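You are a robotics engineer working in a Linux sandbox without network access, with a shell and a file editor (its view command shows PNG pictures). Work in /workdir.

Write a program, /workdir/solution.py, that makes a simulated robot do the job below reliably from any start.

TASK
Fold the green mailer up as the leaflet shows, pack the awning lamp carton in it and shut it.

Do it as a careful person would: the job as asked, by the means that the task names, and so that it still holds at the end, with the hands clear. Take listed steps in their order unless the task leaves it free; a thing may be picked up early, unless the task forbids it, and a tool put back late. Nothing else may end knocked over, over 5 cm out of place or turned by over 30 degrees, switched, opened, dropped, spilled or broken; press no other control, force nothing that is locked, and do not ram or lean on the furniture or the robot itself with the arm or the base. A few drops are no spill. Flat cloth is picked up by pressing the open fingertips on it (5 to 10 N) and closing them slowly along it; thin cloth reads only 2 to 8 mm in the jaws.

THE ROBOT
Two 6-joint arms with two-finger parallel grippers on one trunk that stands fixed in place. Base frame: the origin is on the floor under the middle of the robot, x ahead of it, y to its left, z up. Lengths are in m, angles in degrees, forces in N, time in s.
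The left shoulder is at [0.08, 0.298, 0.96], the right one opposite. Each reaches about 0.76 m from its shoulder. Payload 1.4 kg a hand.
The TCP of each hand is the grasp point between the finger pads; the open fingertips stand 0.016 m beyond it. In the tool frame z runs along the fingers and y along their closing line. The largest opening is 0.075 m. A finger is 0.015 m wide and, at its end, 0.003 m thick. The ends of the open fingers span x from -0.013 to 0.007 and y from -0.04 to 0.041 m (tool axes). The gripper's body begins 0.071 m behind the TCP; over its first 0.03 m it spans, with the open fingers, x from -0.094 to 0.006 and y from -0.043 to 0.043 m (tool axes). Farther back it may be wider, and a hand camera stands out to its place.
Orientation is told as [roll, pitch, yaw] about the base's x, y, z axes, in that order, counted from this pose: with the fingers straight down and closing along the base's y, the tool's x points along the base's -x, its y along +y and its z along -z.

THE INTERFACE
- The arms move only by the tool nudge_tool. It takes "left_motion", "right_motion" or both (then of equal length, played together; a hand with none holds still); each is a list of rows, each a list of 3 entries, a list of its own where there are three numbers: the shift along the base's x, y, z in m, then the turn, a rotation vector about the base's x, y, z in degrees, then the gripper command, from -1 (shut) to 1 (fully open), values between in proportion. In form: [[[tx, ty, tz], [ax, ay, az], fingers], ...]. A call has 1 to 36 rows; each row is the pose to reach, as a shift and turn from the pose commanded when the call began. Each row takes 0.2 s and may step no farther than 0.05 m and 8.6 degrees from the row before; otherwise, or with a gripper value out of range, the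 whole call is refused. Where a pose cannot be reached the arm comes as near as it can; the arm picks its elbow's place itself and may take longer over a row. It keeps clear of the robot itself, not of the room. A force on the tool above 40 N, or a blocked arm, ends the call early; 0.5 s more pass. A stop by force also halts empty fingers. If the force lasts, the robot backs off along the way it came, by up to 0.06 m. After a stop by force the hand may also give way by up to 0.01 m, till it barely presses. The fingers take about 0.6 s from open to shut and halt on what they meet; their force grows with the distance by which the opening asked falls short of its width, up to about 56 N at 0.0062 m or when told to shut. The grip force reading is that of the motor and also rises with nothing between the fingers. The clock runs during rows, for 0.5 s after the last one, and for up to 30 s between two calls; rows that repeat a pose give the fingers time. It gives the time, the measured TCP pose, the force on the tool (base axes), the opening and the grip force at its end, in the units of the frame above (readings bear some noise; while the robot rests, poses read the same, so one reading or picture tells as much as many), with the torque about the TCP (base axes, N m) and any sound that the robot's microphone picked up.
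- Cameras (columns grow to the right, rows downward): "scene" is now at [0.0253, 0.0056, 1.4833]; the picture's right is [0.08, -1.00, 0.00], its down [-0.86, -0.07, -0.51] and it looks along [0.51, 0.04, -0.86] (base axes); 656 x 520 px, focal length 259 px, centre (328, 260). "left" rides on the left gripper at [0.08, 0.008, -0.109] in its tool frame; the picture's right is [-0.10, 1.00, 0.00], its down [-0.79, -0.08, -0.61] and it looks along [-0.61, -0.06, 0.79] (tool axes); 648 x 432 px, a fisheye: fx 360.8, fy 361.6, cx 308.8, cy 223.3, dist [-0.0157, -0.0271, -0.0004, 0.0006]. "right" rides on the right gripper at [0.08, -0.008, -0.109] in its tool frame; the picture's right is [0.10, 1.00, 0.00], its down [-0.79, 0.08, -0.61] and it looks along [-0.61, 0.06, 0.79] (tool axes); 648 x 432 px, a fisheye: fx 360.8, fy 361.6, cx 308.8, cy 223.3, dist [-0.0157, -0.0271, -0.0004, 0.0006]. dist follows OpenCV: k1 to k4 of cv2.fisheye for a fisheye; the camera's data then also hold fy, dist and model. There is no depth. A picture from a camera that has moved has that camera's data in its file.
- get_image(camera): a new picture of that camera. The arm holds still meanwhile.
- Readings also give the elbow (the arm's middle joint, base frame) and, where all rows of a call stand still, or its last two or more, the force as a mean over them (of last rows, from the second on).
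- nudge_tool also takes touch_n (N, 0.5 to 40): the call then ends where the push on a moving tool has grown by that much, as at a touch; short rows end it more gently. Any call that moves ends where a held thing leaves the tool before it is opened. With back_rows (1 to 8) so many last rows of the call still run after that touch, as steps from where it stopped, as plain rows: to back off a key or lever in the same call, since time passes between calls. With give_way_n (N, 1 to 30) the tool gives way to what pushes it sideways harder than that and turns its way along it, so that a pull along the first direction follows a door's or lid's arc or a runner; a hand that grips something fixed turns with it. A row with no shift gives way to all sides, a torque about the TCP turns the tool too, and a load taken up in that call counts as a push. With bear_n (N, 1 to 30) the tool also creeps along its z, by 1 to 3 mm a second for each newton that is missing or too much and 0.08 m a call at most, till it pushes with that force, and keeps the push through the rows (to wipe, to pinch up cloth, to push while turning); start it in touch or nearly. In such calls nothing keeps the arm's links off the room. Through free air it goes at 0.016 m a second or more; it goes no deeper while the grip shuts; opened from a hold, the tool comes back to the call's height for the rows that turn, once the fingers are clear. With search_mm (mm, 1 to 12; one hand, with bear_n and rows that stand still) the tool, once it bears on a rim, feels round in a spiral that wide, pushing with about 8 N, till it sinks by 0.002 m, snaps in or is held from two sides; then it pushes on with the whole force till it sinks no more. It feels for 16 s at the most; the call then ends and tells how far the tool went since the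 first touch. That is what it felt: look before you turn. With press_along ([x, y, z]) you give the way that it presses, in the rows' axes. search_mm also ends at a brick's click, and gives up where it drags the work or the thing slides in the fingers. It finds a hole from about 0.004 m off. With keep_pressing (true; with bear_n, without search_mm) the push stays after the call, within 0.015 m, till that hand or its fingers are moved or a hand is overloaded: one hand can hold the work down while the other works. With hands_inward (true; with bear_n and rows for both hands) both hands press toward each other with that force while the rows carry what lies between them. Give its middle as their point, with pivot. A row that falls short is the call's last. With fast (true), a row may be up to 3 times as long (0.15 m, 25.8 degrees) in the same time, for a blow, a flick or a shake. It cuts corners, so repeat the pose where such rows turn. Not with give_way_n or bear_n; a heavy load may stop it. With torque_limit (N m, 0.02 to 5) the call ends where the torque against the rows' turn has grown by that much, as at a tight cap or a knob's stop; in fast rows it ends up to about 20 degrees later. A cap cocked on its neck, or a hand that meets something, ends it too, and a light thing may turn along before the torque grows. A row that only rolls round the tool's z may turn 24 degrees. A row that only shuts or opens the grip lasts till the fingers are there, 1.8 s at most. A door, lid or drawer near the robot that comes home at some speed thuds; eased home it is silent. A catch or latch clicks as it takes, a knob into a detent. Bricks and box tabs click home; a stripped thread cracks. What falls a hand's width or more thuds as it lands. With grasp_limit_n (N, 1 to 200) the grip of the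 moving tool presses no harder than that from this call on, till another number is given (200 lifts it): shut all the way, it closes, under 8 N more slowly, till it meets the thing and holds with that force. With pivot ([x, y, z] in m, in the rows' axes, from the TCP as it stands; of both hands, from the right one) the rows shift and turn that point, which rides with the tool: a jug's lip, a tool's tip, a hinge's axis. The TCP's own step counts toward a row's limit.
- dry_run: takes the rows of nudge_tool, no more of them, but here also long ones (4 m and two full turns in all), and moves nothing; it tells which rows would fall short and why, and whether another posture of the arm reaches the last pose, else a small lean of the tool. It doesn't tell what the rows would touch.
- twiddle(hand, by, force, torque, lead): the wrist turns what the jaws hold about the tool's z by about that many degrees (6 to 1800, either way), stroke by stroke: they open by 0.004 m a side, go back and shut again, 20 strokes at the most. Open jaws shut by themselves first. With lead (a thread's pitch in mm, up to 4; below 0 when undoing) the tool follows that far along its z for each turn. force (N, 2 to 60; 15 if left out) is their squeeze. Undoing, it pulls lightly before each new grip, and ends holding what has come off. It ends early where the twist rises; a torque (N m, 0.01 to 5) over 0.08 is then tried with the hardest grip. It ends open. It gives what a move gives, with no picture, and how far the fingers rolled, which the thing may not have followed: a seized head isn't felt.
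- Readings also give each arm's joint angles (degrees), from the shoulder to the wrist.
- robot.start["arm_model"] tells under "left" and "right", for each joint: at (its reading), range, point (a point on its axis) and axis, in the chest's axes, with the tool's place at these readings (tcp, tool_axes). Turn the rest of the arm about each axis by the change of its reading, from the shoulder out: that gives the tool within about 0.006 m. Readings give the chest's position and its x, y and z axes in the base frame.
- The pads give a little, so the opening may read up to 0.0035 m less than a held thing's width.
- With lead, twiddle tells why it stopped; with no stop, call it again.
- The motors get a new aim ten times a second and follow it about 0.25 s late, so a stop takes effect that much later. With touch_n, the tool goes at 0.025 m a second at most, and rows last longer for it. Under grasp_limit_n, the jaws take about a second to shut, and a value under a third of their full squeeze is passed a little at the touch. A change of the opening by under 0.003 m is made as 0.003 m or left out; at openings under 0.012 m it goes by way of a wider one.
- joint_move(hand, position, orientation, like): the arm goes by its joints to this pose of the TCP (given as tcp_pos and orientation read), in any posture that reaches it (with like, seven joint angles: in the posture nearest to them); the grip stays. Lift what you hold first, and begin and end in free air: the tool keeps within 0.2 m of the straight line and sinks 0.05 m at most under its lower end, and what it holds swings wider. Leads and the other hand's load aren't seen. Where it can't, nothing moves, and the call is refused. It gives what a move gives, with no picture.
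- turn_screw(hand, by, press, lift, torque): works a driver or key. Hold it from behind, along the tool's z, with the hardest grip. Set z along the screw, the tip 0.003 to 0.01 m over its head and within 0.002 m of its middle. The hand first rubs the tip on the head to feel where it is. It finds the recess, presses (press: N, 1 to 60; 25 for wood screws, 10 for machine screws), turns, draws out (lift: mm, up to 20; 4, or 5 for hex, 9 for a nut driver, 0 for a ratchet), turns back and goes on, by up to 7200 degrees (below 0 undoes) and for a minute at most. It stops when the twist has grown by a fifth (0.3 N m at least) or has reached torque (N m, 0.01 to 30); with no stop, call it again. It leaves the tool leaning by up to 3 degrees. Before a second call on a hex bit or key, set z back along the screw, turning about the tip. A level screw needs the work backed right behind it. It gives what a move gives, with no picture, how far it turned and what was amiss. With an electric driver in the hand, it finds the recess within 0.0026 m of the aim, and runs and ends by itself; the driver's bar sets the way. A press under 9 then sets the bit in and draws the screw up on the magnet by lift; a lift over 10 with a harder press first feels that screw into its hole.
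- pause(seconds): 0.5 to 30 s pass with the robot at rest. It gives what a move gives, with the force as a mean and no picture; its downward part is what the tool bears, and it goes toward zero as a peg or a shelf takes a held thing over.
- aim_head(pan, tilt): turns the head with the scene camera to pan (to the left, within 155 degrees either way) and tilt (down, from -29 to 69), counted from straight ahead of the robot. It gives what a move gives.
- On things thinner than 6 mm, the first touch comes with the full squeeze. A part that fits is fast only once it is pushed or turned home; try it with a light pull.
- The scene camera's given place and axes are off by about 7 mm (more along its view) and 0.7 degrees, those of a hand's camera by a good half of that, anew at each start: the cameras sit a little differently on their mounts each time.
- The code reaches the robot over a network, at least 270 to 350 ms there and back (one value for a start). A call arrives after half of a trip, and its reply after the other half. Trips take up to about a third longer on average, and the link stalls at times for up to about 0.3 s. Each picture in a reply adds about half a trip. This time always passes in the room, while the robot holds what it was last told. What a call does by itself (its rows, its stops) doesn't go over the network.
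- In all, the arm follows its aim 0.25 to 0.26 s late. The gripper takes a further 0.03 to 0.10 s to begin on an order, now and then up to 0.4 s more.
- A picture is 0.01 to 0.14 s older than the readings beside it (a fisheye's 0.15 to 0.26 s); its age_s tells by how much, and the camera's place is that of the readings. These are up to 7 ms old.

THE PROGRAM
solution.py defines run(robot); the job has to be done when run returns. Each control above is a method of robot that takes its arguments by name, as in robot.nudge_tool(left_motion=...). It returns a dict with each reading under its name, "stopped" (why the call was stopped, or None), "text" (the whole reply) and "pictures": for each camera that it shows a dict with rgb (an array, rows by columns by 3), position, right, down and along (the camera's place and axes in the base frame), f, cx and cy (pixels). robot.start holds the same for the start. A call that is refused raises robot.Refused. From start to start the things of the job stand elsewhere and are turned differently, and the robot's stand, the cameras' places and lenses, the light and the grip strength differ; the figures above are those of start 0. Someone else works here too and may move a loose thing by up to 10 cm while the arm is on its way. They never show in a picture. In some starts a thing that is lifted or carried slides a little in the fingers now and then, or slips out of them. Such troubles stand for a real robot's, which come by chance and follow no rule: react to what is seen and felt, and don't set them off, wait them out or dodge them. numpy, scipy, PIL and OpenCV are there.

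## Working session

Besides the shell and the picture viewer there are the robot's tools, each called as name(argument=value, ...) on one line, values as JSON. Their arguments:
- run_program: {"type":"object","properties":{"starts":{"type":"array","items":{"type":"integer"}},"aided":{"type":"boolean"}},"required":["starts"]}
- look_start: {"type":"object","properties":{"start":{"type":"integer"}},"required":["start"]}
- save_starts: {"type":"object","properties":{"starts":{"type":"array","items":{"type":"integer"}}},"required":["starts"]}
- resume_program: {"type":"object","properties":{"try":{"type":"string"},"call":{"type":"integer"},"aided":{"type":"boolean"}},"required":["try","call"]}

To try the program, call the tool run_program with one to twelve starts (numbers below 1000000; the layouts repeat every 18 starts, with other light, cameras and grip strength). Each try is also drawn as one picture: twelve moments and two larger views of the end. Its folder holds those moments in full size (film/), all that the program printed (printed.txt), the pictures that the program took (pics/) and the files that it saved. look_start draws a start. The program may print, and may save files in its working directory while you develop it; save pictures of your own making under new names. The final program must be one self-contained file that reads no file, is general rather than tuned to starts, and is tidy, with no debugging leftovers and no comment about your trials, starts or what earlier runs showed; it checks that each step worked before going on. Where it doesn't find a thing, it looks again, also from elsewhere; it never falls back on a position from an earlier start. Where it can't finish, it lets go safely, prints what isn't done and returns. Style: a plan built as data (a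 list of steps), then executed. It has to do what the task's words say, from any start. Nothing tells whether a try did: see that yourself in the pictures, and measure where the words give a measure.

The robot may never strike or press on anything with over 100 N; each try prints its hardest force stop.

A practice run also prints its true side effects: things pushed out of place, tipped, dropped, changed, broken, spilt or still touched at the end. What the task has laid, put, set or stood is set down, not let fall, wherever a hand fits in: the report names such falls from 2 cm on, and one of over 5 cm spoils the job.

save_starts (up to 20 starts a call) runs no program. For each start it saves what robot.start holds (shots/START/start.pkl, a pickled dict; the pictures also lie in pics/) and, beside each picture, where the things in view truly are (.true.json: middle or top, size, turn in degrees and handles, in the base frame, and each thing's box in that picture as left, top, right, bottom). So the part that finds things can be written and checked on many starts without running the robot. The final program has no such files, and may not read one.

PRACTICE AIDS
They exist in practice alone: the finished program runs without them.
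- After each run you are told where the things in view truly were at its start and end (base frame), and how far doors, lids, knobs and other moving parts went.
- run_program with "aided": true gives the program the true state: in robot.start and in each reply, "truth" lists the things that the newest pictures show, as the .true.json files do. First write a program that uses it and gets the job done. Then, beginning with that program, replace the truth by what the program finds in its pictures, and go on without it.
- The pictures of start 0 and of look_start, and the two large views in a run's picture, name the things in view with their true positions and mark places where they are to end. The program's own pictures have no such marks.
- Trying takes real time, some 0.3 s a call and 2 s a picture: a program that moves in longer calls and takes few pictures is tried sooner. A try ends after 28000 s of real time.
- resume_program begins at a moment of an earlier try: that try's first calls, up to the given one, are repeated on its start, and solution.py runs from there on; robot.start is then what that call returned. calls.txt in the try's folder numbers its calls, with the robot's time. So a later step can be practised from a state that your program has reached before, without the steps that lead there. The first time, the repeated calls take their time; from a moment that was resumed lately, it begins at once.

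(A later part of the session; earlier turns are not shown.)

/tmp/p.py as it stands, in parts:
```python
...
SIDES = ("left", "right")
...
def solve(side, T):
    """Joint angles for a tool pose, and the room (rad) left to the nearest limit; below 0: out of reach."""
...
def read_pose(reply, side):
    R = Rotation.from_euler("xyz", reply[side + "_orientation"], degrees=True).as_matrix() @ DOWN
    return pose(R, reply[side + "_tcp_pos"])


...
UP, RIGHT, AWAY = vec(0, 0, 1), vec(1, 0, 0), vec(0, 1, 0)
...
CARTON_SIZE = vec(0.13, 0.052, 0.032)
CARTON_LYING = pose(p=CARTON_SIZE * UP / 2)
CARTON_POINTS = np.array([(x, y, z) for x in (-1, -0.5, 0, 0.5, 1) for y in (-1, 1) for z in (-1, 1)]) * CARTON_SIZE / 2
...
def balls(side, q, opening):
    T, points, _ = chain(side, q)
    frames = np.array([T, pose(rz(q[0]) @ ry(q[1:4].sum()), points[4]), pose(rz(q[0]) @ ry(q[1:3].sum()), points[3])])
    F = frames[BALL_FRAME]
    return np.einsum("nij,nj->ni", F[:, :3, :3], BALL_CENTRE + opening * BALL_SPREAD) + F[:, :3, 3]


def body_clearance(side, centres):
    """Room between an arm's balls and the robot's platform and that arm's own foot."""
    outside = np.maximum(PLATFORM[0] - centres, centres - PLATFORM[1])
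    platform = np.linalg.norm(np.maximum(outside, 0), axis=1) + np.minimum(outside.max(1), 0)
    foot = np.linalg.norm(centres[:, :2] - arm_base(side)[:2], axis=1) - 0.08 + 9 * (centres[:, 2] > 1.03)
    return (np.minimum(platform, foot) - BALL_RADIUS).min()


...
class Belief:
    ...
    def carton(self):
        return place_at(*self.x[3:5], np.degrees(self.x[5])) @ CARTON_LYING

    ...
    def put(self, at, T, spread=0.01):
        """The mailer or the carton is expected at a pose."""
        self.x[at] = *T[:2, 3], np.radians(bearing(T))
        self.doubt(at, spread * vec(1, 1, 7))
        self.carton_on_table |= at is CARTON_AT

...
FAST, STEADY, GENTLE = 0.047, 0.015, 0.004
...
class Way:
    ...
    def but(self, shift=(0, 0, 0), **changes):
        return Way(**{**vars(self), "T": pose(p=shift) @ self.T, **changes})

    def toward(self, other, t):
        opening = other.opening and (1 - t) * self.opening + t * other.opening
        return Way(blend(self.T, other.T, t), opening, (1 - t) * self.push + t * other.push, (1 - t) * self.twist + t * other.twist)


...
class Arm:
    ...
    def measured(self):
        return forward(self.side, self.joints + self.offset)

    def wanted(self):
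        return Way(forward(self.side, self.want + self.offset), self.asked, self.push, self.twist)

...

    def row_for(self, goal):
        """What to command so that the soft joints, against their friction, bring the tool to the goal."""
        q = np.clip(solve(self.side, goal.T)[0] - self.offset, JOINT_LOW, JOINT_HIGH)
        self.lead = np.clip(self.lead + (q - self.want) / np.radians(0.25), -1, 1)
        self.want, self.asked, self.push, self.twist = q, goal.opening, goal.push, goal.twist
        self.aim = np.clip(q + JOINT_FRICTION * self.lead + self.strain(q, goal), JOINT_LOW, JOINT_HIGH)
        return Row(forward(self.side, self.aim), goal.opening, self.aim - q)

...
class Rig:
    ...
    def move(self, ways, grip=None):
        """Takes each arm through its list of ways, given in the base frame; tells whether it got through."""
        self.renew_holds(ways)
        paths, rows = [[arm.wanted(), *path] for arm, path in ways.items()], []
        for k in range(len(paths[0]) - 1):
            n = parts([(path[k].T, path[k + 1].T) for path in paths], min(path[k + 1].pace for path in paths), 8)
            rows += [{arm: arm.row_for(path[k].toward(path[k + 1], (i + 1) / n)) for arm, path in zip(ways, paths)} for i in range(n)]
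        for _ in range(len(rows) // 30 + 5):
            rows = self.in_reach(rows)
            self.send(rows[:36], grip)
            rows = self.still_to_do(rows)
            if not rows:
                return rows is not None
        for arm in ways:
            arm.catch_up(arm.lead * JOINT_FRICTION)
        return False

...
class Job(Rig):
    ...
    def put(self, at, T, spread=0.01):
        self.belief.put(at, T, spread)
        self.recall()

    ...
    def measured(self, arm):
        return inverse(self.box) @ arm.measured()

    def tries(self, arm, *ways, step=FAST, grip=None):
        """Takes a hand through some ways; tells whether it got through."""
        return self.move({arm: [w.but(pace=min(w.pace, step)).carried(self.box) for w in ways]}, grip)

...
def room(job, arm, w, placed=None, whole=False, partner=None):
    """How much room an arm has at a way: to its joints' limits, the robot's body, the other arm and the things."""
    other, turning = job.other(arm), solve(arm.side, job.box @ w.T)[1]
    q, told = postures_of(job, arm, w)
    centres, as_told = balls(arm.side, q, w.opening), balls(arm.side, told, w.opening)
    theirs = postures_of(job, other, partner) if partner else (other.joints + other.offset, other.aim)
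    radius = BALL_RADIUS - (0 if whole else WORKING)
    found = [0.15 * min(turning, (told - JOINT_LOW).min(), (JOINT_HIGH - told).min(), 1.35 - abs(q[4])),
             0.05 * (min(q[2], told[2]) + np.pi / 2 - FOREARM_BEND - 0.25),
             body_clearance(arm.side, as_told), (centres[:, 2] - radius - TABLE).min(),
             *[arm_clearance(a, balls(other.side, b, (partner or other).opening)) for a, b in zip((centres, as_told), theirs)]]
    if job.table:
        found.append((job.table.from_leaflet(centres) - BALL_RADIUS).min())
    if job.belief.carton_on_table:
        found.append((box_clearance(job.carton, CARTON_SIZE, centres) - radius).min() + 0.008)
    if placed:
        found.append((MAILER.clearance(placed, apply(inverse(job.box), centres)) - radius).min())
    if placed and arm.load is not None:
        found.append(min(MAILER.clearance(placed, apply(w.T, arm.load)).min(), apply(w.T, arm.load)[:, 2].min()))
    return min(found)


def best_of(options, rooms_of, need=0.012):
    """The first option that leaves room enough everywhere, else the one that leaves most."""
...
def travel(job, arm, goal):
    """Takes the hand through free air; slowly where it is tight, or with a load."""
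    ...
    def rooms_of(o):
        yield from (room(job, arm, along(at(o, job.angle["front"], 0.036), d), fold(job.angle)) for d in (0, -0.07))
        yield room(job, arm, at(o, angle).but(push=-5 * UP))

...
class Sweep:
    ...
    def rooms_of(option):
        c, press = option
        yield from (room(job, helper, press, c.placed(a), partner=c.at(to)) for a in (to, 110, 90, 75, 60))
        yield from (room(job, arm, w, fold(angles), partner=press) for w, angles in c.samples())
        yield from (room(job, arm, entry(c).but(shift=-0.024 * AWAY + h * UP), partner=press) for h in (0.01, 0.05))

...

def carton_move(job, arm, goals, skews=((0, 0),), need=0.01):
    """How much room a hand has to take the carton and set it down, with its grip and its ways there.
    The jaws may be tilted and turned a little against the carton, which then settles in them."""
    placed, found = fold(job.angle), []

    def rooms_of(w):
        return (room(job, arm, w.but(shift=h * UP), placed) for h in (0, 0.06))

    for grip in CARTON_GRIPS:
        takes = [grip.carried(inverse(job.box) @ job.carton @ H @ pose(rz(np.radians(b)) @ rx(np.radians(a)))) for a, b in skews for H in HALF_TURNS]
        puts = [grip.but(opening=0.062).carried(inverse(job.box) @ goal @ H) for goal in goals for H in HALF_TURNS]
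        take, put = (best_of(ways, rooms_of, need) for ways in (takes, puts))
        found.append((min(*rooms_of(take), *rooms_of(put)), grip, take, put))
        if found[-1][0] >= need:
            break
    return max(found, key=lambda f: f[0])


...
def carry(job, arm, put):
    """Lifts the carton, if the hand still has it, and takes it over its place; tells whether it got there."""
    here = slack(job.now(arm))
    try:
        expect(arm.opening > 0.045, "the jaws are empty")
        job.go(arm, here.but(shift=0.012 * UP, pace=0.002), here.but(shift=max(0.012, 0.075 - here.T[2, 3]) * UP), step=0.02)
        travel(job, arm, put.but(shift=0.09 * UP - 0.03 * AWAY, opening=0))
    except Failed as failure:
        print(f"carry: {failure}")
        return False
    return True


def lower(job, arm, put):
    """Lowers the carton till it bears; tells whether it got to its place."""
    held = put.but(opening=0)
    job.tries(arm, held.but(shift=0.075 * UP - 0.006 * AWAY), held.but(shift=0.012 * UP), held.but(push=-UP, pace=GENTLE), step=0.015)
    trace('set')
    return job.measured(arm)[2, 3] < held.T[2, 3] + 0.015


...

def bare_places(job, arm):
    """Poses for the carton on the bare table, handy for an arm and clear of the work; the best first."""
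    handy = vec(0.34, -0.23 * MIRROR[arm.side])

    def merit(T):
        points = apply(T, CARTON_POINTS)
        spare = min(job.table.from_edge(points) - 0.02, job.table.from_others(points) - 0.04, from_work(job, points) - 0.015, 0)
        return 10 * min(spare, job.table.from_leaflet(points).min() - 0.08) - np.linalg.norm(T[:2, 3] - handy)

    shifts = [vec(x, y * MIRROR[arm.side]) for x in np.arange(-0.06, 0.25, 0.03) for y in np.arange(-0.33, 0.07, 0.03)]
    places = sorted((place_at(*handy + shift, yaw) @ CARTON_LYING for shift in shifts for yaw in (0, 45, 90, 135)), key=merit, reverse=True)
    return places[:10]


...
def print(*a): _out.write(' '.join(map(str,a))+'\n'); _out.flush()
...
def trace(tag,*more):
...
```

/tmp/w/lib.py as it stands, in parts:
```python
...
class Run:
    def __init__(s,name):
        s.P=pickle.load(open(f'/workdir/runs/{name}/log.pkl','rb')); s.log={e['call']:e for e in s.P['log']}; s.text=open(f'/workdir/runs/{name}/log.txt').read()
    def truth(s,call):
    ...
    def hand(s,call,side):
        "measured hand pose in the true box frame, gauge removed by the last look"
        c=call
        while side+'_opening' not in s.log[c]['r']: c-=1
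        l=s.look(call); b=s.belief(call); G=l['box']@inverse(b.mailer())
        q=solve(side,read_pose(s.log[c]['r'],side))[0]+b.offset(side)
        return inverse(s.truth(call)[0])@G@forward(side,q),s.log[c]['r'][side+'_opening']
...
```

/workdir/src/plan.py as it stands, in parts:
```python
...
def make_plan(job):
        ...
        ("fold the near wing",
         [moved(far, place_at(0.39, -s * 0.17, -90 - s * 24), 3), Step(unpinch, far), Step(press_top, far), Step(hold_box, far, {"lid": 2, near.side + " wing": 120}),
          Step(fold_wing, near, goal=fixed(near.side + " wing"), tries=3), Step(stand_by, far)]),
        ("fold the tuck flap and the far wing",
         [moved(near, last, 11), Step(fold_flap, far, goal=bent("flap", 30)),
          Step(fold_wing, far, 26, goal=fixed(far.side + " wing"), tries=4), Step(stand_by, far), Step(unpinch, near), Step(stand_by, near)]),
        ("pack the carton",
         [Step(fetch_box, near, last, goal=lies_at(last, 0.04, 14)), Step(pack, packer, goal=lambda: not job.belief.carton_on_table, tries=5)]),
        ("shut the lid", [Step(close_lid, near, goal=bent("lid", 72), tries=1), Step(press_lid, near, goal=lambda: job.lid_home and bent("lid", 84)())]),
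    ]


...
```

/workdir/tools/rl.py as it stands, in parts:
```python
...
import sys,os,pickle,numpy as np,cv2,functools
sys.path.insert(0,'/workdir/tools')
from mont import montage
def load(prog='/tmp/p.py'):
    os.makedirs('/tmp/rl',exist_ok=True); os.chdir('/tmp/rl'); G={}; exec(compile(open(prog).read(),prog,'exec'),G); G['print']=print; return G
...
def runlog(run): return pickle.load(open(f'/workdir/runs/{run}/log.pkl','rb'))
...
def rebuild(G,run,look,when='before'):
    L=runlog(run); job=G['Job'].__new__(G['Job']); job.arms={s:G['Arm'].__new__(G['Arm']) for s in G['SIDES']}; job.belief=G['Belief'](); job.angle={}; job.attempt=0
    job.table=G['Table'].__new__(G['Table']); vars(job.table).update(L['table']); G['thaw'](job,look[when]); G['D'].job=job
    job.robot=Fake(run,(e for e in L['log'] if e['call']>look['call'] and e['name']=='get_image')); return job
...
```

```bash
cd /workdir; sed -i 's/goal=bent("lid", 72), tries=1), Step(press_lid, near, goal=lambda: job.lid_home and bent("lid", 84)())/goal=bent("lid", 75), tries=1), Step(press_lid, near, goal=lambda: job.lid_home and bent("lid", 75)())/' src/plan.py; cat src/body.py; tools/bx.sh /tmp/p.py; python3 - <<'E'
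exec(open('/tmp/w/lib.py').read())
R=Run('045_start179')
for c in (26,27,28,29,30,31,32,33,34,35,36,50,51):
    e=R.log[c]; r=e['r']
    if 'right_orientation' in r:
        T=read_pose(r,'right'); q=solve('right',T)[0]; w,off,_=e['want']['right']
        print(c,e['name'],len(e['kw'].get('right_motion',[])),np.round(T[:3,3],3),r['right_orientation'],np.degrees(q).round(),'body',round(body_clearance('right',balls('right',q,0.055)),3),round(body_clearance('right',balls('right',q+off,0.055)),3),'off',np.degrees(off).round(1),r['right_wrist_force'])
E
cat runs/045_start179/printed.txt | head; python3 /tmp/w/pic.py 045_start179 1.0 32 33
```

```text
# An arm as balls: (frame, centre, radius). Frames: finger (y from the pad's face), tool, wrist link, forearm.
BALLS = [("finger", (0, 0.001, 0.012), 0.007), ("finger", (-0.002, 0.003, -0.009), 0.011),
         ("finger", (-0.034, 0.012, -0.036), 0.012), ("finger", (-0.087, 0.017, -0.062), 0.012),
         ("finger", (0, 0.016, -0.053), 0.012), ("finger", (-0.06, 0.014, -0.05), 0.012),
         ("finger", (-0.016, 0.007, -0.02), 0.01), ("finger", (0, 0.008, -0.032), 0.011), ("tool", (-0.003, 0.036, -0.075), 0.012),
         ("tool", (-0.003, -0.036, -0.075), 0.012), ("tool", (-0.085, 0.036, -0.08), 0.012),
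         ("tool", (-0.085, -0.036, -0.08), 0.012), ("tool", (-0.044, 0, -0.112), 0.033),
         ("tool", (-0.044, 0, -0.168), 0.036), ("tool", (-0.09, 0, -0.102), 0.016), ("tool", (0.012, 0, -0.116), 0.013),
         ("tool", (0.05, 0, -0.116), 0.013), ("tool", (0.089, 0, -0.12), 0.021), ("wrist", (0.074, 0, 0), 0.036),
         ("wrist", (0.071, 0, 0.025), 0.034), ("wrist", (0.005, 0, 0.072), 0.053), ("forearm", (-0.06, 0, -0.023), 0.035),
         ("forearm", (-0.13, 0, -0.035), 0.038), ("forearm", (-0.2, 0, -0.05), 0.04)]
PLATFORM = vec(-0.3, -0.436, 0.784), vec(0.158, 0.436, 0.865)
BALL_FRAME = np.array([{"wrist": 1, "forearm": 2}.get(f, 0) for f, _, _ in BALLS] + [0] * 8)
BALL_CENTRE = np.array([c for _, c, _ in BALLS] + [vec(*c) * (1, -1, 1) for _, c, _ in BALLS[:8]])
BALL_RADIUS = np.array([r for _, _, r in BALLS + BALLS[:8]])
BALL_SPREAD = np.outer([0.5] * 8 + [0] * (len(BALLS) - 8) + [-0.5] * 8, vec(0, 1, 0))
WORKING = np.where(BALL_SPREAD[:, 1] == 0, 0, np.where(BALL_CENTRE[:, 2] < -0.03, 0.006, 1))


def balls(side, q, opening):
    T, points, _ = chain(side, q)
    frames = np.array([T, pose(rz(q[0]) @ ry(q[1:4].sum()), points[4]), pose(rz(q[0]) @ ry(q[1:3].sum()), points[3])])
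    F = frames[BALL_FRAME]
    return np.einsum("nij,nj->ni", F[:, :3, :3], BALL_CENTRE + opening * BALL_SPREAD) + F[:, :3, 3]


def body_clearance(side, centres):
    """Room between an arm's balls and the robot's platform and that arm's own foot."""
    outside = np.maximum(PLATFORM[0] - centres, centres - PLATFORM[1])
    platform = np.linalg.norm(np.maximum(outside, 0), axis=1) + np.minimum(outside.max(1), 0)
    foot = np.linalg.norm(centres[:, :2] - arm_base(side)[:2], axis=1) - 0.08 + 9 * (centres[:, 2] > 1.03)
    return (np.minimum(platform, foot) - BALL_RADIUS).min()


def arm_clearance(a, b):
    return (np.linalg.norm(a[:, None] - b, axis=2) - BALL_RADIUS[:, None] - BALL_RADIUS).min()
26 nudge_tool 27 [ 0.3 -0.2  0.9] [-1.7, -40.0, 2.0] [ 18. -21.  69. -86.  12.  13.] body 0.0 -0.002 off [ 0.2 -0.6  0.8 -1.6 -0.3  1.2] [2.8, 3.2, -1.8]
29 nudge_tool 10 [ 0.3 -0.2  0.8] [-2.2, -32.3, 4.9] [ 19.  -5.  66. -92.   9.  12.] body -0.011 -0.007 off [ 0.3 -0.4  0.2 -1.8 -0.2  1.3] [3.0, 0.3, -0.6]
30 nudge_tool 8 [ 0.3 -0.2  0.8] [-2.7, -32.2, 5.0] [ 19.  -9.  66. -88.  10.  12.] body -0.009 -0.008 off [ 0.3 -0.4  0.2 -1.8 -0.2  1.3] [-0.4, 0.0, -4.4]
31 nudge_tool 5 [ 0.3 -0.3  0.8] [-3.0, -39.3, 1.1] [ 18. -22.  70. -86.  14.  14.] body -0.004 -0.004 off [ 0.3 -0.4  0.2 -1.8 -0.2  1.3] [-0.4, 1.5, 1.8]
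34 nudge_tool 10 [ 0.3 -0.2  0.8] [-4.4, -35.8, 3.4] [ 20. -10.  69. -92.  14.  13.] body -0.017 -0.01 off [ 0.3 -0.5  0.  -2.2 -0.2  1.5] [-3.7, -3.4, 23.2]
35 nudge_tool 7 [ 0.3 -0.2  0.8] [-3.6, -33.4, 5.0] [ 20.  -8.  67. -91.  11.  12.] body -0.016 -0.01 off [ 0.3 -0.5  0.  -2.2 -0.2  1.5] [2.6, -0.7, 4.1]
36 nudge_tool 8 [ 0.3 -0.2  0.8] [-3.9, -32.4, 5.2] [ 20. -11.  66. -86.  11.  12.] body -0.009 -0.008 off [ 0.3 -0.5  0.  -2.2 -0.2  1.5] [-0.2, -0.9, -4.5]
51 nudge_tool 10 [ 0.4 -0.2  0.8] [-2.6, -42.2, 0.4] [  17.   18.   66. -125.   14.   13.] body 0.037 0.042 off [ 0.2 -0.3 -0.  -1.7 -0.5  1.1] [-0.9, -1.2, 7.6]
```

View /workdir/out/m.png

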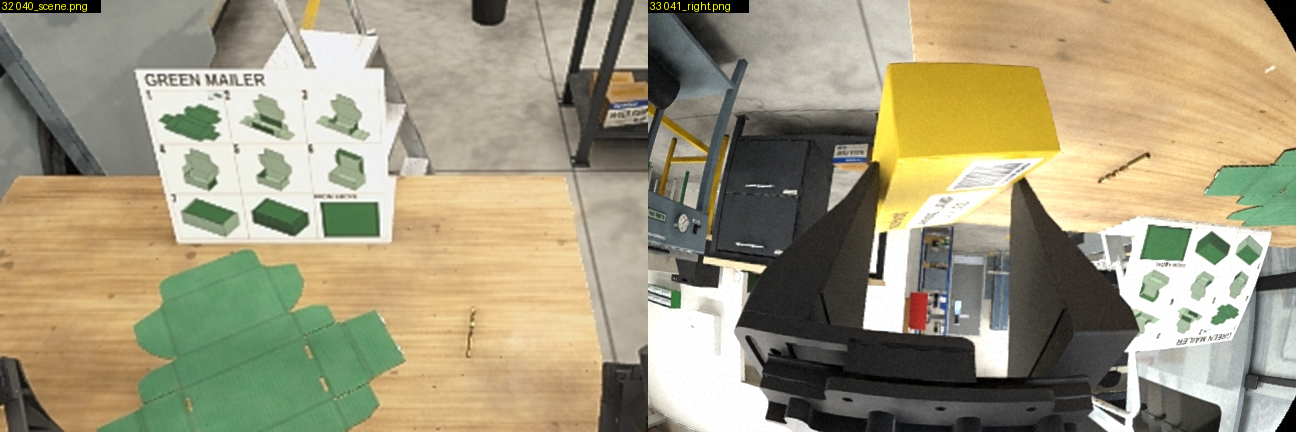

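```bash
cd /workdir; cat > /tmp/w/t_body.py <<'E'
exec(open('/tmp/w/lib.py').read())
import glob,re
for d in sorted(glob.glob('/workdir/runs/04[345]_start*')):
    name=d.split('/')[-1]; R=Run(name); out=[]; txt=open(d+'/log.txt').read()
    steps_=[(int(m[3]),m[1]+' '+m[2]) for m in re.finditer(r'== (\w+) (\w).*?\[(\d+)\]',txt)]
    for c,e in R.log.items() if isinstance(R.log,dict) else enumerate(R.log):
        if not e or e['name']!='nudge_tool': continue
        r=e['r']
        for s in SIDES:
            if s+'_motion' not in e['kw']: continue
            q=solve(s,read_pose(r,s))[0]; w,off,_=e['want'][s]
            a=body_clearance(s,balls(s,q,r[s+'_opening'])); b=body_clearance(s,balls(s,w,r[s+'_opening']))
            hit='robot' in str(r['stopped']) or "robot's body" in r['text']
            if min(a,b)<0.0 or hit: out.append(f"{c}{s[0]}:{[t for k,t in steps_ if k<c][-1:]}{a*1e3:.0f}/{b*1e3:.0f}{'HIT' if hit else ''}")
    if out: print(name,' '.join(out).replace("'",''))
E
python3 /tmp/w/t_body.py 2>&1 | cut -c1-400
```

```text
043_start127 207r:[hold_front r]-8/-16 208r:[hold_front r]-8/-8 211r:[hold_front r]-8/-8 212r:[hold_front r]-8/-17HIT 215r:[hold_front r]-7/-30HIT 216r:[hold_front r]-8/-7 220r:[hold_front r]-7/-8 228r:[hold_front r]-10/-26HIT 229r:[hold_front r]-10/-10 232r:[hold_front r]-10/-10 233r:[hold_front r]-11/-26HIT 234r:[hold_front r]-10/-11 238r:[hold_front r]-10/-11 246r:[hold_front r]-9/-26HIT 247r:[
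043_start137 157l:[raise_back l]-5/-2
044_start151 405r:[pack r]-4/-3
044_start154 157l:[raise_back l]-1/-1
044_start155 160l:[raise_back l]-4/-6
044_start158 144l:[raise_back l]-3/-3 458r:[pack r]7/-47HIT 466r:[pack r]0/-7HIT 477r:[pack r]2/-4HIT 478r:[pack r]-4/-14HIT 479r:[pack r]-7/-13 482r:[pack r]-8/-31 483r:[pack r]-5/-4 484r:[pack r]-1/17 488r:[pack r]-1/16HIT 493r:[pack r]-4/-5 494r:[pack r]-4/2 502r:[pack r]1/-0HIT 503r:[pack r]1/-0HIT 504r:[pack r]-1/2HIT 505r:[pack r]-1/2HIT 508r:[pack r]-2/-1 509r:[pack r]-2/15HIT 510r:[pack r]
044_start160 421r:[pack r]22/-42HIT 482r:[pack r]49/-4 557r:[pack r]5/10HIT 566r:[pack r]5/26HIT 567r:[pack r]5/26HIT 575r:[pack r]7/28HIT 576r:[pack r]7/28HIT 577r:[pack r]6/28HIT 585r:[pack r]5/24HIT 586r:[pack r]5/24HIT 594r:[pack r]6/22HIT 595r:[pack r]6/22HIT 599r:[pack r]54/-6 600r:[pack r]53/-6 601r:[pack r]53/-6 609r:[pack r]10/9HIT 610r:[pack r]11/9HIT
045_start170 146l:[raise_back l]-0/-1
045_start173 157l:[raise_back l]-3/-5
045_start175 403r:[pack r]-1/2
045_start176 144l:[raise_back l]-3/-6
045_start179 26r:[set_aside r]0/-0 29r:[set_aside r]-11/5HIT 30r:[set_aside r]-9/-6 31r:[set_aside r]-4/-2 34r:[set_aside r]-17/3HIT 35r:[set_aside r]-16/3HIT 36r:[set_aside r]-9/-7
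```

```bash
cd /workdir; cp /tmp/p.py /tmp/p_old.py; python3 - <<'E'
import sys; sys.path.insert(0,'/workdir/tools'); from ed import sub
sub('src/motion.py',("""        paths, rows = [[arm.wanted(), *path] for arm, path in ways.items()], []
""","""        paths, goals = [[arm.wanted(), *path] for arm, path in ways.items()], []
"""),
("""            rows += [{arm: arm.row_for(path[k].toward(path[k + 1], (i + 1) / n)) for arm, path in zip(ways, paths)} for i in range(n)]
""","""            goals += [{arm: path[k].toward(path[k + 1], (i + 1) / n) for arm, path in zip(ways, paths)} for i in range(n)]
        if any(arm.meets_body(w) for goal in goals for arm, w in goal.items()):
            trace('BODY')
            return False
        rows = [{arm: arm.row_for(w) for arm, w in goal.items()} for goal in goals]
"""),
("""    def row_for(self, goal):""","""    def meets_body(self, goal):
        here, there = (body_clearance(self.side, balls(self.side, q, goal.opening)) for q in (self.joints, solve(self.side, goal.T)[0] - self.offset))
        return there < min(-0.01, here - 0.004)

    def row_for(self, goal):"""))
sub('src/carton.py',("""def carton_move(job""","""def descent(put):
    \"\"\"The ways by which the carton comes down at its place, clear of the lid.\"\"\"
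    return [put.but(shift=h * UP - back * AWAY, opening=0) for h, back in ((0.09, 0.03), (0.075, 0.006), (0.012, 0))]


def carton_move(job"""),
("""    def rooms_of(w):
        return (room(job, arm, w.but(shift=h * UP), placed) for h in (0, 0.06))
""","""    def to_take(w):
        return (room(job, arm, w.but(shift=h * UP), placed) for h in (0, 0.06, 0.03))

    def to_put(w):
        yield from to_take(w)
        yield from (room(job, arm, above.but(opening=0.055), placed) + 0.006 for above in descent(w)[:2])
"""),
("""        take, put = (best_of(ways, rooms_of, need) for ways in (takes, puts))
        found.append((min(*rooms_of(take), *rooms_of(put)), grip, take, put))
""","""        take, put = best_of(takes, to_take, need), best_of(puts, to_put, need)
        found.append((min(*to_take(take), *to_put(put)), grip, take, put))
"""),
("""        travel(job, arm, put.but(shift=0.09 * UP - 0.03 * AWAY, opening=0))""","""        travel(job, arm, descent(put)[0])"""),
("""    held = put.but(opening=0)
    job.tries(arm, held.but(shift=0.075 * UP - 0.006 * AWAY), held.but(shift=0.012 * UP), held.but(push=-UP, pace=GENTLE), step=0.015)
    trace('set')
    return job.measured(arm)[2, 3] < held.T[2, 3] + 0.015""","""    job.tries(arm, *descent(put)[1:], put.but(opening=0, push=-UP, pace=GENTLE), step=0.015)
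    trace('set')
    return job.measured(arm)[2, 3] < put.T[2, 3] + 0.015"""))
E
tools/bx.sh /tmp/p.py; cat > /tmp/w/t_pack.py <<'E'
import sys,glob,time; sys.path.insert(0,'/workdir/tools')
from rl import *
res={}
for prog in ('/tmp/p_old.py','/tmp/p.py'):
    G=load(prog); G['trace']=lambda *a:None
    for d in sorted(glob.glob('/workdir/runs/045_start*')):
        run_=d.split('/')[-1]; L=runlog(run_); txt=open(d+'/log.txt').read()
        import re
        for m in re.finditer(r'== (pack|set_aside) (\w) \[(\d+)\]',txt):
            c=int(m[3])
            if c not in L['states']: continue
            job=rebuild(G,run_,dict(before=L['states'][c][1],call=c)); arm=job.arms['left' if m[2]=='l' else 'right']; t=time.time()
            if m[1]=='pack':
                places=[G['pose'](G['rz'](-G['MIRROR'][arm.side]*np.radians(tu)),(0,v,0.003))@G['CARTON_LYING'] for tu,v in ((0,-0.004),(0,-0.012),(9,-0.009),(17,-0.005))]
                f=G['carton_move'](job,arm,[job.box@T for T in places],need=0.008)
            else: f=G['carton_move'](job,arm,G['bare_places'](job,arm),[(0,0),*[(a,b) for a in (0,-12,12) for b in (-15,15)]])
            res.setdefault((run_[-3:],m[1],c),[]).append(f"{f[0]*1e3:.0f}mm g{G['CARTON_GRIPS'].index(f[1])} {time.time()-t:.1f}s")
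for k,v in res.items(): print(k,v)
E
python3 /tmp/w/t_pack.py
```

```text
('164', 'set_aside', 10) ['11mm g1 0.6s', '11mm g1 0.6s']
('164', 'pack', 404) ['4mm g0 0.2s', '4mm g0 0.3s']
('165', 'set_aside', 10) ['14mm g1 0.5s', '14mm g1 0.6s']
('166', 'pack', 403) ['-245mm g6 0.2s', '-245mm g6 0.4s']
('171', 'pack', 402) ['2mm g3 0.2s', '2mm g3 0.5s']
('172', 'set_aside', 170) ['12mm g1 0.5s', '12mm g1 0.8s']
('172', 'pack', 475) ['2mm g0 0.2s', '2mm g0 0.5s']
('173', 'set_aside', 10) ['30mm g0 0.5s', '26mm g0 0.7s']
('173', 'pack', 405) ['5mm g0 0.2s', '5mm g0 0.5s']
('175', 'pack', 396) ['-48mm g8 0.2s', '-48mm g8 0.5s']
('176', 'pack', 401) ['2mm g3 0.2s', '2mm g3 0.5s']
('177', 'pack', 390) ['-188mm g7 0.2s', '-188mm g7 0.5s']
('178', 'pack', 387) ['6mm g2 0.2s', '6mm g2 0.5s']
('179', 'set_aside', 10) ['9mm g8 0.9s', '9mm g8 1.3s']
('179', 'pack', 433) ['2mm g0 0.2s', '2mm g0 0.6s']
```

```bash
cd /workdir; awk '/STAGE 8/,/STAGE 10/' runs/045_start171/log.txt | sed 's/@[^ ]* //' | cut -c1-210 | tail -32;  sed -n 40,378p src/folds.py
```

```text
  half [283] 590s l[-108,22,39]w2 r[89,-18,42]w36 RT=99
  squeezed [285] 608s l[-108,22,39]w2 r[97,-17,23]w25 RI=62
  hard [286] 610s l[-107,22,39]w2 r[103,-19,24]w8 RI=109 RT=71
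   TEXT 287 heard: click, click
  seat 0 [287] 613s l[-107,22,39]w2 r[104,-17,23]w9 RI=100 RT=80
    look 288 r [260,232,262,235] box[1,-10]-0 carton[-1,3]+1 RI:90/101 RT:90/80 LBE:88/83 
== unpinch l [290] 614s  
  let go [291] 618s l[-112,-14,108]w30 r[105,-20,24]w8 
STAGE 9 roll the near side wall in
== lock_wall l [291] 618s  
      option 8 0.001
    look 292 l [335,141] box[0,-10]-0 carton[-2,2]+0 RI:90/101 RT:90/80 
   TEXT 295 stopped in row 8 (left hand): the force on the tool passed its limit at 40 N (the readings are from after the stop)
lock_wall: the left hand was stopped
    look 297 l [338,169] box[0,-10]+0 carton[-2,1]-1 RI:90/101 RT:90/80 
== lock_wall l [299] 633s  LO=31
    look 300 l [346,155] box[0,-11]-0 carton[-2,2]-1 RI:90/101 RT:90/80 
  over [303] 644s l[-91,-29,61]w54 r[103,-22,24]w9 LO=90 LBE=90 LT=57 LI=30
  half [304] 647s l[-92,-30,31]w36 r[104,-22,23]w9 LT=99 LI=45
  squeezed [306] 665s l[-99,-29,21]w24 r[103,-22,23]w8 LT=95 LI=66
  hard [307] 668s l[-100,-29,21]w16 r[103,-22,23]w8 LT=74 LI=96
  hard [308] 670s l[-103,-28,22]w8 r[103,-22,23]w8 back=87 LT=71 LI=109
   TEXT 309 heard: click, click
  seat 0 [309] 673s l[-103,-29,21]w10 r[103,-22,23]w8 LT=80 LI=100
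    look 310 l [267,96] box[0,-10]+1 carton[-4,-3]-3 RI:90/101 RT:90/80 LT:90/80 LI:90/101 
== unpinch l [312] 675s  
  let go [313] 678s l[-115,-43,105]w30 r[103,-22,24]w8 
== press_top l [313] 678s  
    look 315 l [298,165] box[0,-11]+1 carton[-4,-4]-3 RI:90/101 RT:90/80 LT:90/80 LI:90/99 
  pressed [318] 686s l[-111,-27,65]w0 r[103,-22,23]w8 
== stand_by l [319] 688s  
STAGE 10 fold the near wing
    Where the hand trails, the card is stiffer than thought, and it pushes harder; where the card yields, it pushes less."""
    gain = 1.0

    def scaled(x):
        w, onward = at(x)
        return w.but(push=w.push + (gain - 1) * (w.push @ onward) * onward)

    def adapted(x):
        """How far the hand is short of a point of the course, and the gain that makes up for it."""
        goal, onward = at(x)
        short, force = (goal.T - job.measured(arm))[:3, 3] @ onward, goal.push @ onward
        J = onward @ job.box[:3, :3].T @ jacobian(arm.side, arm.joints + arm.offset)[:3]
        trace('stage', round(x), 'short', round(short * 1e3), 'gain', round(gain, 2))
        return short, np.clip(gain + np.clip(short / (J / JOINT_STIFFNESS @ J), -2, 2) * force / (force ** 2 + 6), 0.7, most)

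    for a, b in zip(stages, stages[1:]):
        ways = list(map(scaled, steps(a, b, fine)))
        for _ in range(3):
            if not job.tries(arm, *ways, step=0.015):
                return
            short, gain = adapted(b)
            if short < 0.008 or gain >= most:
                break
            ways = [job.now(arm).toward(scaled(b), 0.5), scaled(b)]
    for wait in waits:
        job.pause(wait)
        short, gain = adapted(stages[-1])
        gain -= 0.05 * (short < 0.002)
        job.go(arm, scaled(stages[-1]))


class Sweep:
    """The course of shut fingers that fold a panel from behind. They touch at `near`, or toward `far` while the table
    is in the way, and turn from the first of two postures to the last. At first they may `wedge` in with some more force,
    so that the panel's edge does not slip on them."""

    def __init__(self, job, names, near, far, start, to, postures, wedge=0):
        self.angle, self.names, self.near, self.far = dict(job.angle), names, vec(*near, 0), vec(*far, 0)
        self.start, self.to, self.postures, self.wedge = start, to, [pose(R) for R in postures], wedge
        M = self.placed(start)[names[0]]
        outward = M[:3, :3] @ unit(self.far - self.near)
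        self.flat = M[2, 2] > 0.8
        self.aside = unit(outward * (1, 1, 0)) if self.flat else unit(0.6 * outward - M[:3, 2] * (1, 1, 0))

    def angles(self, angle):
        return {**self.angle, self.names[0]: angle}

    def placed(self, angle):
        return fold(self.angles(angle))

    def end(self, angle):
        return apply(self.placed(angle)[self.names[-1]], self.far)

    def at(self, angle, loaded=True):
        R = blend(self.postures[0], self.postures[-1], max(0, angle - self.start) / (self.to - self.start))[:3, :3]
        lowest = 0.005 + self.flat * (angle < 90) * 0.85 * (self.end(min(angle, 60)) - self.end(self.start))[2]
        for t in np.linspace(0, 1, 25):
            tip, normal = behind(self.names, self.angles(angle), self.near + t * (self.far - self.near), R)
            if tip[2] >= lowest:
                break
        on_edge = np.clip(normal @ R[:, 2] / -0.3, 0, 1)
        toward = unit(normal - 0.65 * on_edge * (normal @ R[:, 2]) * R[:, 2])
        pivot, axis = crease(self.names[0], self.angle)
        lever = max(np.cross(tip + on_edge * (self.end(angle) - tip) - pivot, toward) @ axis, 0.03)
        moment = spring(self.names[0], angle, self.angle[self.names[0]])
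        wedging = np.interp(angle - self.start, (15, 45), (self.wedge, 0)) * self.aside
        return way(np.maximum(tip, (-1, -1, 0.004)), R, 0, push=loaded * (toward * moment / lever - wedging))

    def samples(self):
        return [(self.at(a), self.angles(a)) for a in np.linspace(self.to, self.start, 5)]

    def waiting(self, height=0.05):
        return self.at(self.start, False).but(shift=0.018 * self.aside + height * UP)

    def approach(self):
        under = self.at(self.start, False)
        if self.flat:
            return slip_under(under, self.aside)
        return [under.but(shift=a * self.aside + h * UP, pace=pace) for a, h, pace in ((0.018, 0.015, STEADY), (0.013, 0.003, GENTLE), (0, 0, 0.006))]

    def follow(self, job, arm, approach, waits=()):
        job.bend({self.names[0]: max(self.start, rest_after(self.to) * (1 + sum(waits) / 270))}, 7)
        job.go(arm, *approach, *map(self.at, steps(self.start, self.start + 20, 7)), step=0.015)
        trace('started')
        stages = [self.start + 20, *np.arange(self.to, min(self.start + 40, self.to - 1), -35)[::-1]]
        fold_along(job, arm, lambda a: (self.at(a), unit(self.at(a).push)), stages, 7, waits)
        rest = rest_after(self.to) - 10
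        free = self.at(rest, False)
        job.go(arm, *[self.at(a, False) for a in steps(self.to, rest, 25)], along(free, -0.03).but(shift=0.01 * UP),
               along(free, -0.04).but(shift=0.06 * UP), step=0.02)


def sweep(job, arm, names, near, far, options, to, wedge=0):
    """Shut fingers get behind a panel and fold it; an option is one posture, or a first and a last."""

    def course(option):
        spots, panels = [vec(*spot) * (MIRROR[arm.side], 1) for spot in (near, far)], [f"{arm.side} {name}" for name in names]
        return Sweep(job, panels, *spots, job.angle[panels[0]], to, np.reshape(option, (-1, 3, 3)), wedge + job.attempt)

    def ways_of(c):
        return [*c.samples(), (c.waiting(0), {}), (c.waiting(), {})]

    option = first_with_room(job, arm, options, lambda o: ways_of(course(o)))
    arrive(job, arm, course(option).waiting(), course(option).names[0])
    seen = course(option)
    expect(seen.end(seen.start)[2] > 0.006, f"the {seen.names[-1]} lies flat")
    seen.follow(job, arm, seen.approach())


def slanted(R, slants):
    return [R @ ry(-np.radians(a)) for a in slants]


def fold_back_ear(job, arm):
    sweep(job, arm, ["back ear"], (0.147, 0.093), (0.1665, 0.093), slanted(leaning(arm.out, 40, -AWAY), range(0, 41, 4)), 170)


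def fold_front_ear(job, arm):
    out = arm.out
    options = [(leaning(k * out - AWAY, lean, camera), leaning(out, lean, camera))
               for lean in (20, 30) for k in (2.5, 1.2) for camera in (out - 0.5 * AWAY, out, out - AWAY)]
    sweep(job, arm, ["front ear"], (0.15, -0.095), (0.166, -0.095), options, 168)


def fold_outer_wall(job, arm):
    postures = slanted(leaning(arm.out, 45, -AWAY), range(8, 41, 4))
    sweep(job, arm, ["outer", "top", "inner"], (0.158, -0.005), (0.238, -0.005), postures, 92, 1)


def rock(job, arm, degrees=14):
    """Presses the raised lid down a little, so that the blank rocks on its back crease and the front comes off the table.
    Gives the ways back."""

    def at(option, sunk):
        spot, R = option
        return way(behind(["lid"], {**job.angle, "back": job.angle["back"] - sunk}, vec(*spot, CARD), R, -1)[0], R, 0)

    options = [((u * MIRROR[arm.side], v), leaning(toward, lean, toward)) for v in (0.17, 0.15) for u in (0.05, 0.03)
               for lean in (25, 35, 45) for toward in (unit(arm.out - AWAY), unit(0.5 * arm.out - AWAY))]
    option = first_with_room(job, arm, options, lambda o: [
        (at(o, sunk), {"back": job.angle["back"] - max(0, sunk)}) for sunk in (-25, 0, degrees)])
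    arrive(job, arm, at(option, -25))
    job.go(arm, *[at(option, sunk) for sunk in steps(-25, degrees, 4)], step=0.008)
    trace('rocked')
    return [at(option, sunk) for sunk in steps(degrees, -20, 4)]


def raise_front(job, arm, to=148):
    """While the other hand rocks the blank backward, the fingers get under the front wall; then the other hand
    presses the floor down, and they fold the wall over."""
    helper, s, flat = job.other(arm), MIRROR[arm.side], job.angle["front"] < 12
    start = 33 if flat else job.angle["front"]

    def course_of(u, lean, first, last):
        postures = [leaning(-AWAY, a, arm.out) @ ry(-np.radians(slant)) for a, slant in ((lean, first), (30, last))]
        return Sweep(job, ["front"], (s * u, -0.119), (s * u, -0.1285), start, to, postures, 3)

    def entry(c):
        R = c.postures[0][:3, :3]
        tips = [behind(c.names, c.angles(20), c.far + d * AWAY, R)[0] for d in np.arange(0, 0.06, 0.001)]
        return way(min(tips, key=lambda tip: abs((tip + SHUT_FINGERS @ R.T)[:, 2].min() - 0.001)) + 0.009 * AWAY, R, 0)

    def rooms_of(option):
        c, press = option
        yield from (room(job, helper, press, c.placed(a), partner=c.at(to)) for a in (to, 110, 90, 75, 60))
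        yield from (room(job, arm, w, fold(angles), partner=press) for w, angles in c.samples())
        yield from (room(job, arm, entry(c).but(shift=-0.024 * AWAY + h * UP), partner=press) for h in (0.01, 0.05))

    course, press = best_of([(course_of(u, lean, *slants), holding(job, helper, vec(s * (u - 0.008), 0.026, 0), posture, 21, -0.15 * AWAY))
                             for lean in (29, 22, 15) for u in (0.03, 0.0) for slants in ((20, 42), (28, 50), (15, 35))
                             for posture in ((80, 30, 60), (90, 35, 90), (70, 35, 70), (90, 44, 90), (80, 25, 40))], rooms_of, 0.015)
    if flat:
        under = entry(course)
        arrive(job, arm, under.but(shift=-0.02 * AWAY + 0.07 * UP))
        job.go(arm, under.but(shift=-0.027 * AWAY + 0.045 * UP))
        back_up = rock(job, helper)
        job.go(arm, under.but(shift=-0.024 * AWAY + 0.012 * UP), under.but(shift=0.006 * UP, pace=0.008), under.but(shift=-0.001 * UP, pace=GENTLE),
               *[under.but(shift=-0.001 * UP, push=t * (2.5 * AWAY - 4 * UP)) for t in (0.3, 0.7, 1)], step=0.015)
        trace('under')
        job.go(helper, *back_up, step=0.008)
        job.put(MAILER_AT, job.box @ pose(p=((job.measured(arm) - under.T)[1, 3] + 0.009) * AWAY), 0.005)
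        travel(job, helper, slack(press).but(shift=0.07 * UP))
    else:
        arrive(job, arm, course.waiting())
        arrive(job, helper, slack(press).but(shift=0.07 * UP))
    bear_down(job, helper, press, 0.008)
    wedged = job.now(arm).but(push=5.5 * AWAY - UP)
    approach = [job.now(arm).toward(wedged, 0.5), *[wedged.toward(course.at(start), t) for t in (0, 0.3, 0.6, 1)]] if flat else course.approach()
    job.bend({side + " front ear": -14 for side in SIDES}, 14)
    course.follow(job, arm, approach, (2, 3, 5, 8, 11))
    let_go(job, helper)


def turn_back(job, arm, options, height, press, need):
    """Pinches a back ear at some height and turns the back wall up by it, pressing the ear down on the floor with some force.
    An option is the wall's and the ear's last angle, and the fingers' slant from the ear's length toward the wall's top.
    Gives the ways by which the wall is let back to an angle."""
    name, start = arm.side + " back ear", job.angle

    def angles(t, option):
        return {**start, "back": (1 - t) * start["back"] + t * option[0], name: start[name] + min(1, 2 * t) * (option[1] - start[name])}

    def at(t, option, loaded=True):
        now, slant = angles(t, option), np.radians(option[2])
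        M = fold(now)[name]
        R = M[:3, :3] @ aim(-np.cos(slant) * arm.out - np.sin(slant) * AWAY, np.sin(slant) * arm.out - np.cos(slant) * AWAY)
        w = way(apply(M, (EAR_U + 0.039) * arm.out + vec(0, HALF_V + height, CARD / 2)) + 0.008 * R[:, 2], R, 0)
        push = -loaded * min(1, 4 * t) * (0.25 + 0.75 * t ** 6) * min(press, 0.055 / give(job, arm, w, UP)) * UP
        moment = loaded * spring("back", now["back"], start["back"]) * (1 - (press > 0) * t ** 6)
        return w.but(push=push, twist=moment * RIGHT + np.cross(-0.05 * arm.out, push))

    option = first_with_room(job, arm, options, lambda o: [
        (along(at(0, o), -0.06).but(opening=0.04), {}), (at(0, o).but(opening=0.04), {}), (at(1, o), angles(1, o))], need)
    pinch(job, arm, lambda: at(0, option, False), "back", name)
    start = dict(job.angle)
    job.bend({"back": option[0], name: option[1]}, 2)
    path = [at(t, option) for t in steps(0, 1, 0.03)]
    job.go(arm, *path, path[-1], step=0.015)
    trace('stands', np.round(option))
    return lambda angle: [at(t, option, False) for t in steps(1, max(0, (angle - start["back"]) / (option[0] - start["back"])), 0.15)]


def raise_back(job, arm, wait):
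    """Folds the back wall up as far as the hand can take it from where it rests."""
    name = arm.side + " back ear"
    wall, ear = job.angle["back"], job.angle[name]
    options = [(to, bent, slant) for to in (91, 84, 77, 70, 60, 50) for bent in (90, 72) for slant in range(56, -9, -8) if to > wall + 5]
    ways_back = turn_back(job, arm, options, 0.03, 0, 0.007)
    if wait:
        job.pause(wait)
    rest = rest_after(job.angle["back"]) * (1 + wait / 240)
    job.bend({"back": max(wall, rest - 3), name: ear}, 7)
    job.go(arm, *ways_back(rest), step=0.015)
    unpinch(job, arm)


def stand_back(job, arm):
    """Holds the back wall upright and the mailer down, with the fingers above the front ear."""
    ear = min(job.angle[arm.side + " back ear"], 88)
    turn_back(job, arm, [(90, bent, slant) for bent in (ear, 80, 72) for slant in range(48, 23, -4)], 0.041, 16, 0.008)
    arm.keep_holding()


def set_back(job, arm, to=88.3):
    """Turns the held back wall to where neither its corners nor its ears are in the way of the side walls' tops."""
    point, axis = crease("back")
    for k in range(3):
        before, held, wall = arm.measured(), job.now(arm), job.angle["back"]
        if abs(wall - to) < 1.6 + 0.5 * k:
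            return
        if wall > to and k == 0:
            pressed = np.cross(apply(held.T, TIP * UP) - point, held.push) @ axis
            held = held.but(twist=held.twist + 0.5 * (spring("back", to, 40) - pressed - held.twist @ axis) * axis)
        job.go(arm, *[held.carried(about(point, axis, to - wall))] * 2)
        arm.keep_holding()
        job.bend({"back": wall + np.degrees(rotvec(arm.measured()[:3, :3] @ before[:3, :3].T)) @ job.box[:3, :3] @ axis}, 1)
        trace('back set', round(wall, 1), round(job.angle["back"], 1))
        job.look(job.other(arm))


# The course of a roll: all three creases together, the outer wall, the hand's lean, its push inward and down,
# and how far from its crease the inner wall is touched.
ROLL = np.array([(100, 30, 55, 0.3, 0, 0.042), (140, 55, 55, 0.5, 0.2, 0.039), (158, 72, 48, 1.4, 1.6, 0.037), (178, 91, 30, 2.2, 3, 0.037),
                 (205, 91, 18, 1, 2.8, 0.04), (235, 91, 0, 0, 2.2, 0.044), (270, 91, 0, 0, 2, 0.044)])


def roll(job, arm):
    """One finger rolls the inner wall over the ears and down while the other raises the outer wall; then they squeeze the two."""
    names = outer, _, inner = [f"{arm.side} {n}" for n in ("outer", "top", "inner")]

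    def course(turned):
        return [np.interp(turned, ROLL[:, 0], column) for column in ROLL.T[1:]]

    def angles(turned):
        rise, done = course(turned)[0], min(1, (turned - first.sum()) / max(20, 150 - first.sum()))
        return dict(zip(names, (1 - done) * first * turned / first.sum() + done * vec(rise, (turned - rise) / 2, (turned - rise) / 2)))

    def at(turned, slant, loaded=True):
        _, lean, inward, down, touched = course(turned)
        R, placed = leaning(arm.out, lean, -AWAY) @ ry(-np.radians(slant)), fold(angles(turned))
        tip = behind([inner], angles(turned), (INNER_U + touched) * arm.out - 0.012 * AWAY, R)[0]
        across = R[:, 1] * np.sign(R[:, 1] @ arm.out)
        to_wall = -apply(inverse(placed[outer]), tip)[2] / min(-1e-3, placed[outer][:3, 2] @ across)
        opening = np.interp(turned, (145, 165), (OPEN, min(OPEN, to_wall)))
        return way(tip, R, opening, -arm.out, push=-loaded * (inward * arm.out + down * UP))

    def beside_it(slant):
        return at(first.sum(), slant, False).but(shift=0.02 * arm.out)

    first = vec(*(job.angle[name] for name in names))
    slant = first_with_room(job, arm, range(6, 35, 4), lambda g: [(beside_it(g), {})] + [(at(a, g), angles(a)) for a in (140, 160, 200, 235, 270)])
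    arrive(job, arm, beside_it(slant).but(shift=0.02 * arm.out + 0.03 * UP), outer, inner)
    if "back" not in job.belief.fixed:
        set_back(job, job.other(arm))
    first = vec(*(job.angle[name] for name in names))
    job.bend(dict(zip(names, np.maximum(first, (50, 15, 20)))), 12)
    job.go(arm, beside_it(slant), *[at(a, slant) for a in steps(first.sum(), 180, 7)], step=0.015, grip=20)
    trace('over')
    job.go(arm, *[at(a, slant) for a in steps(180, 237, 6)], step=0.015)
    trace('half')
    job.pause(14)
    job.go(arm, *[at(a, slant) for a in steps(237, 270, 6)], *[at(270, slant).but(opening=0)] * 3, step=0.015)
    trace('squeezed')
    job.bend(dict(zip(names, (50, 38, 68))), 10, surely=True)
    home = at(270, slant, False).but(opening=0)
    for k in range(4):
        if 0.0105 < arm.opening < 0.035:
            job.go(arm, *[home.carried(about(apply(home.T, TIP * UP), AWAY, k * a)) for a in (0, 1, 2, 0, -2, -1, 0, 0)], grip=200)
            trace('hard')
    expect(0.004 < arm.opening < 0.015, f"the {inner} wall has not gone down")


def lock_wall(job, arm, clicks):
    """Rolls a side wall, and rocks it with a light grip till so many tabs have clicked into their slots. The hand keeps hold."""
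    roll(job, arm)
    here = slack(job.now(arm))
    tip = apply(here.T, TIP * UP)
    for k in range(6):
        if job.clicks >= clicks:
            break
        if k in (2, 4):
            job.go(arm, here, here, here, grip=200)
        rocked = [here.carried(about(tip, AWAY, a * (1 + k / 5))) for a in (0, 0, 0, 2, 4, 2, 0, -2, -4, -2, 0)]
        job.go(arm, *[w.but(push=-2 * UP) for w in rocked], grip=4 + k % 2 * 3)
        trace('seat', k)
    job.go(arm, here, here, here.but(push=-2 * UP), grip=200)
    expect(job.clicks >= clicks, f"the {arm.side} tabs have not clicked")
    arm.keep_holding()
    job.fix({name: 90 for name in ("front", "back", *[f"{arm.side} {n}" for n in ("front ear", "back ear", "outer", "top", "inner")])})


def press_top(job, arm):
    """Shut fingers press a doubled wall's top down."""
    options = [way(0.1035 * arm.out + vec(0, -0.01, 0.068), leaning(-AWAY, lean, -AWAY), 0) for lean in (10, 20, 30)]
    w = first_with_room(job, arm, options, lambda w: [(w.but(shift=0.02 * UP), {})])
    arrive(job, arm, w.but(shift=0.035 * UP))
    job.tries(arm, w.but(shift=0.012 * UP), w.but(pace=GENTLE), *[w.but(push=-f * UP) for f in (2, 5, 8, 11, 14, 17, 17, 17)])
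    trace('pressed')
    job.go(arm, w, w.but(shift=0.04 * UP))
```

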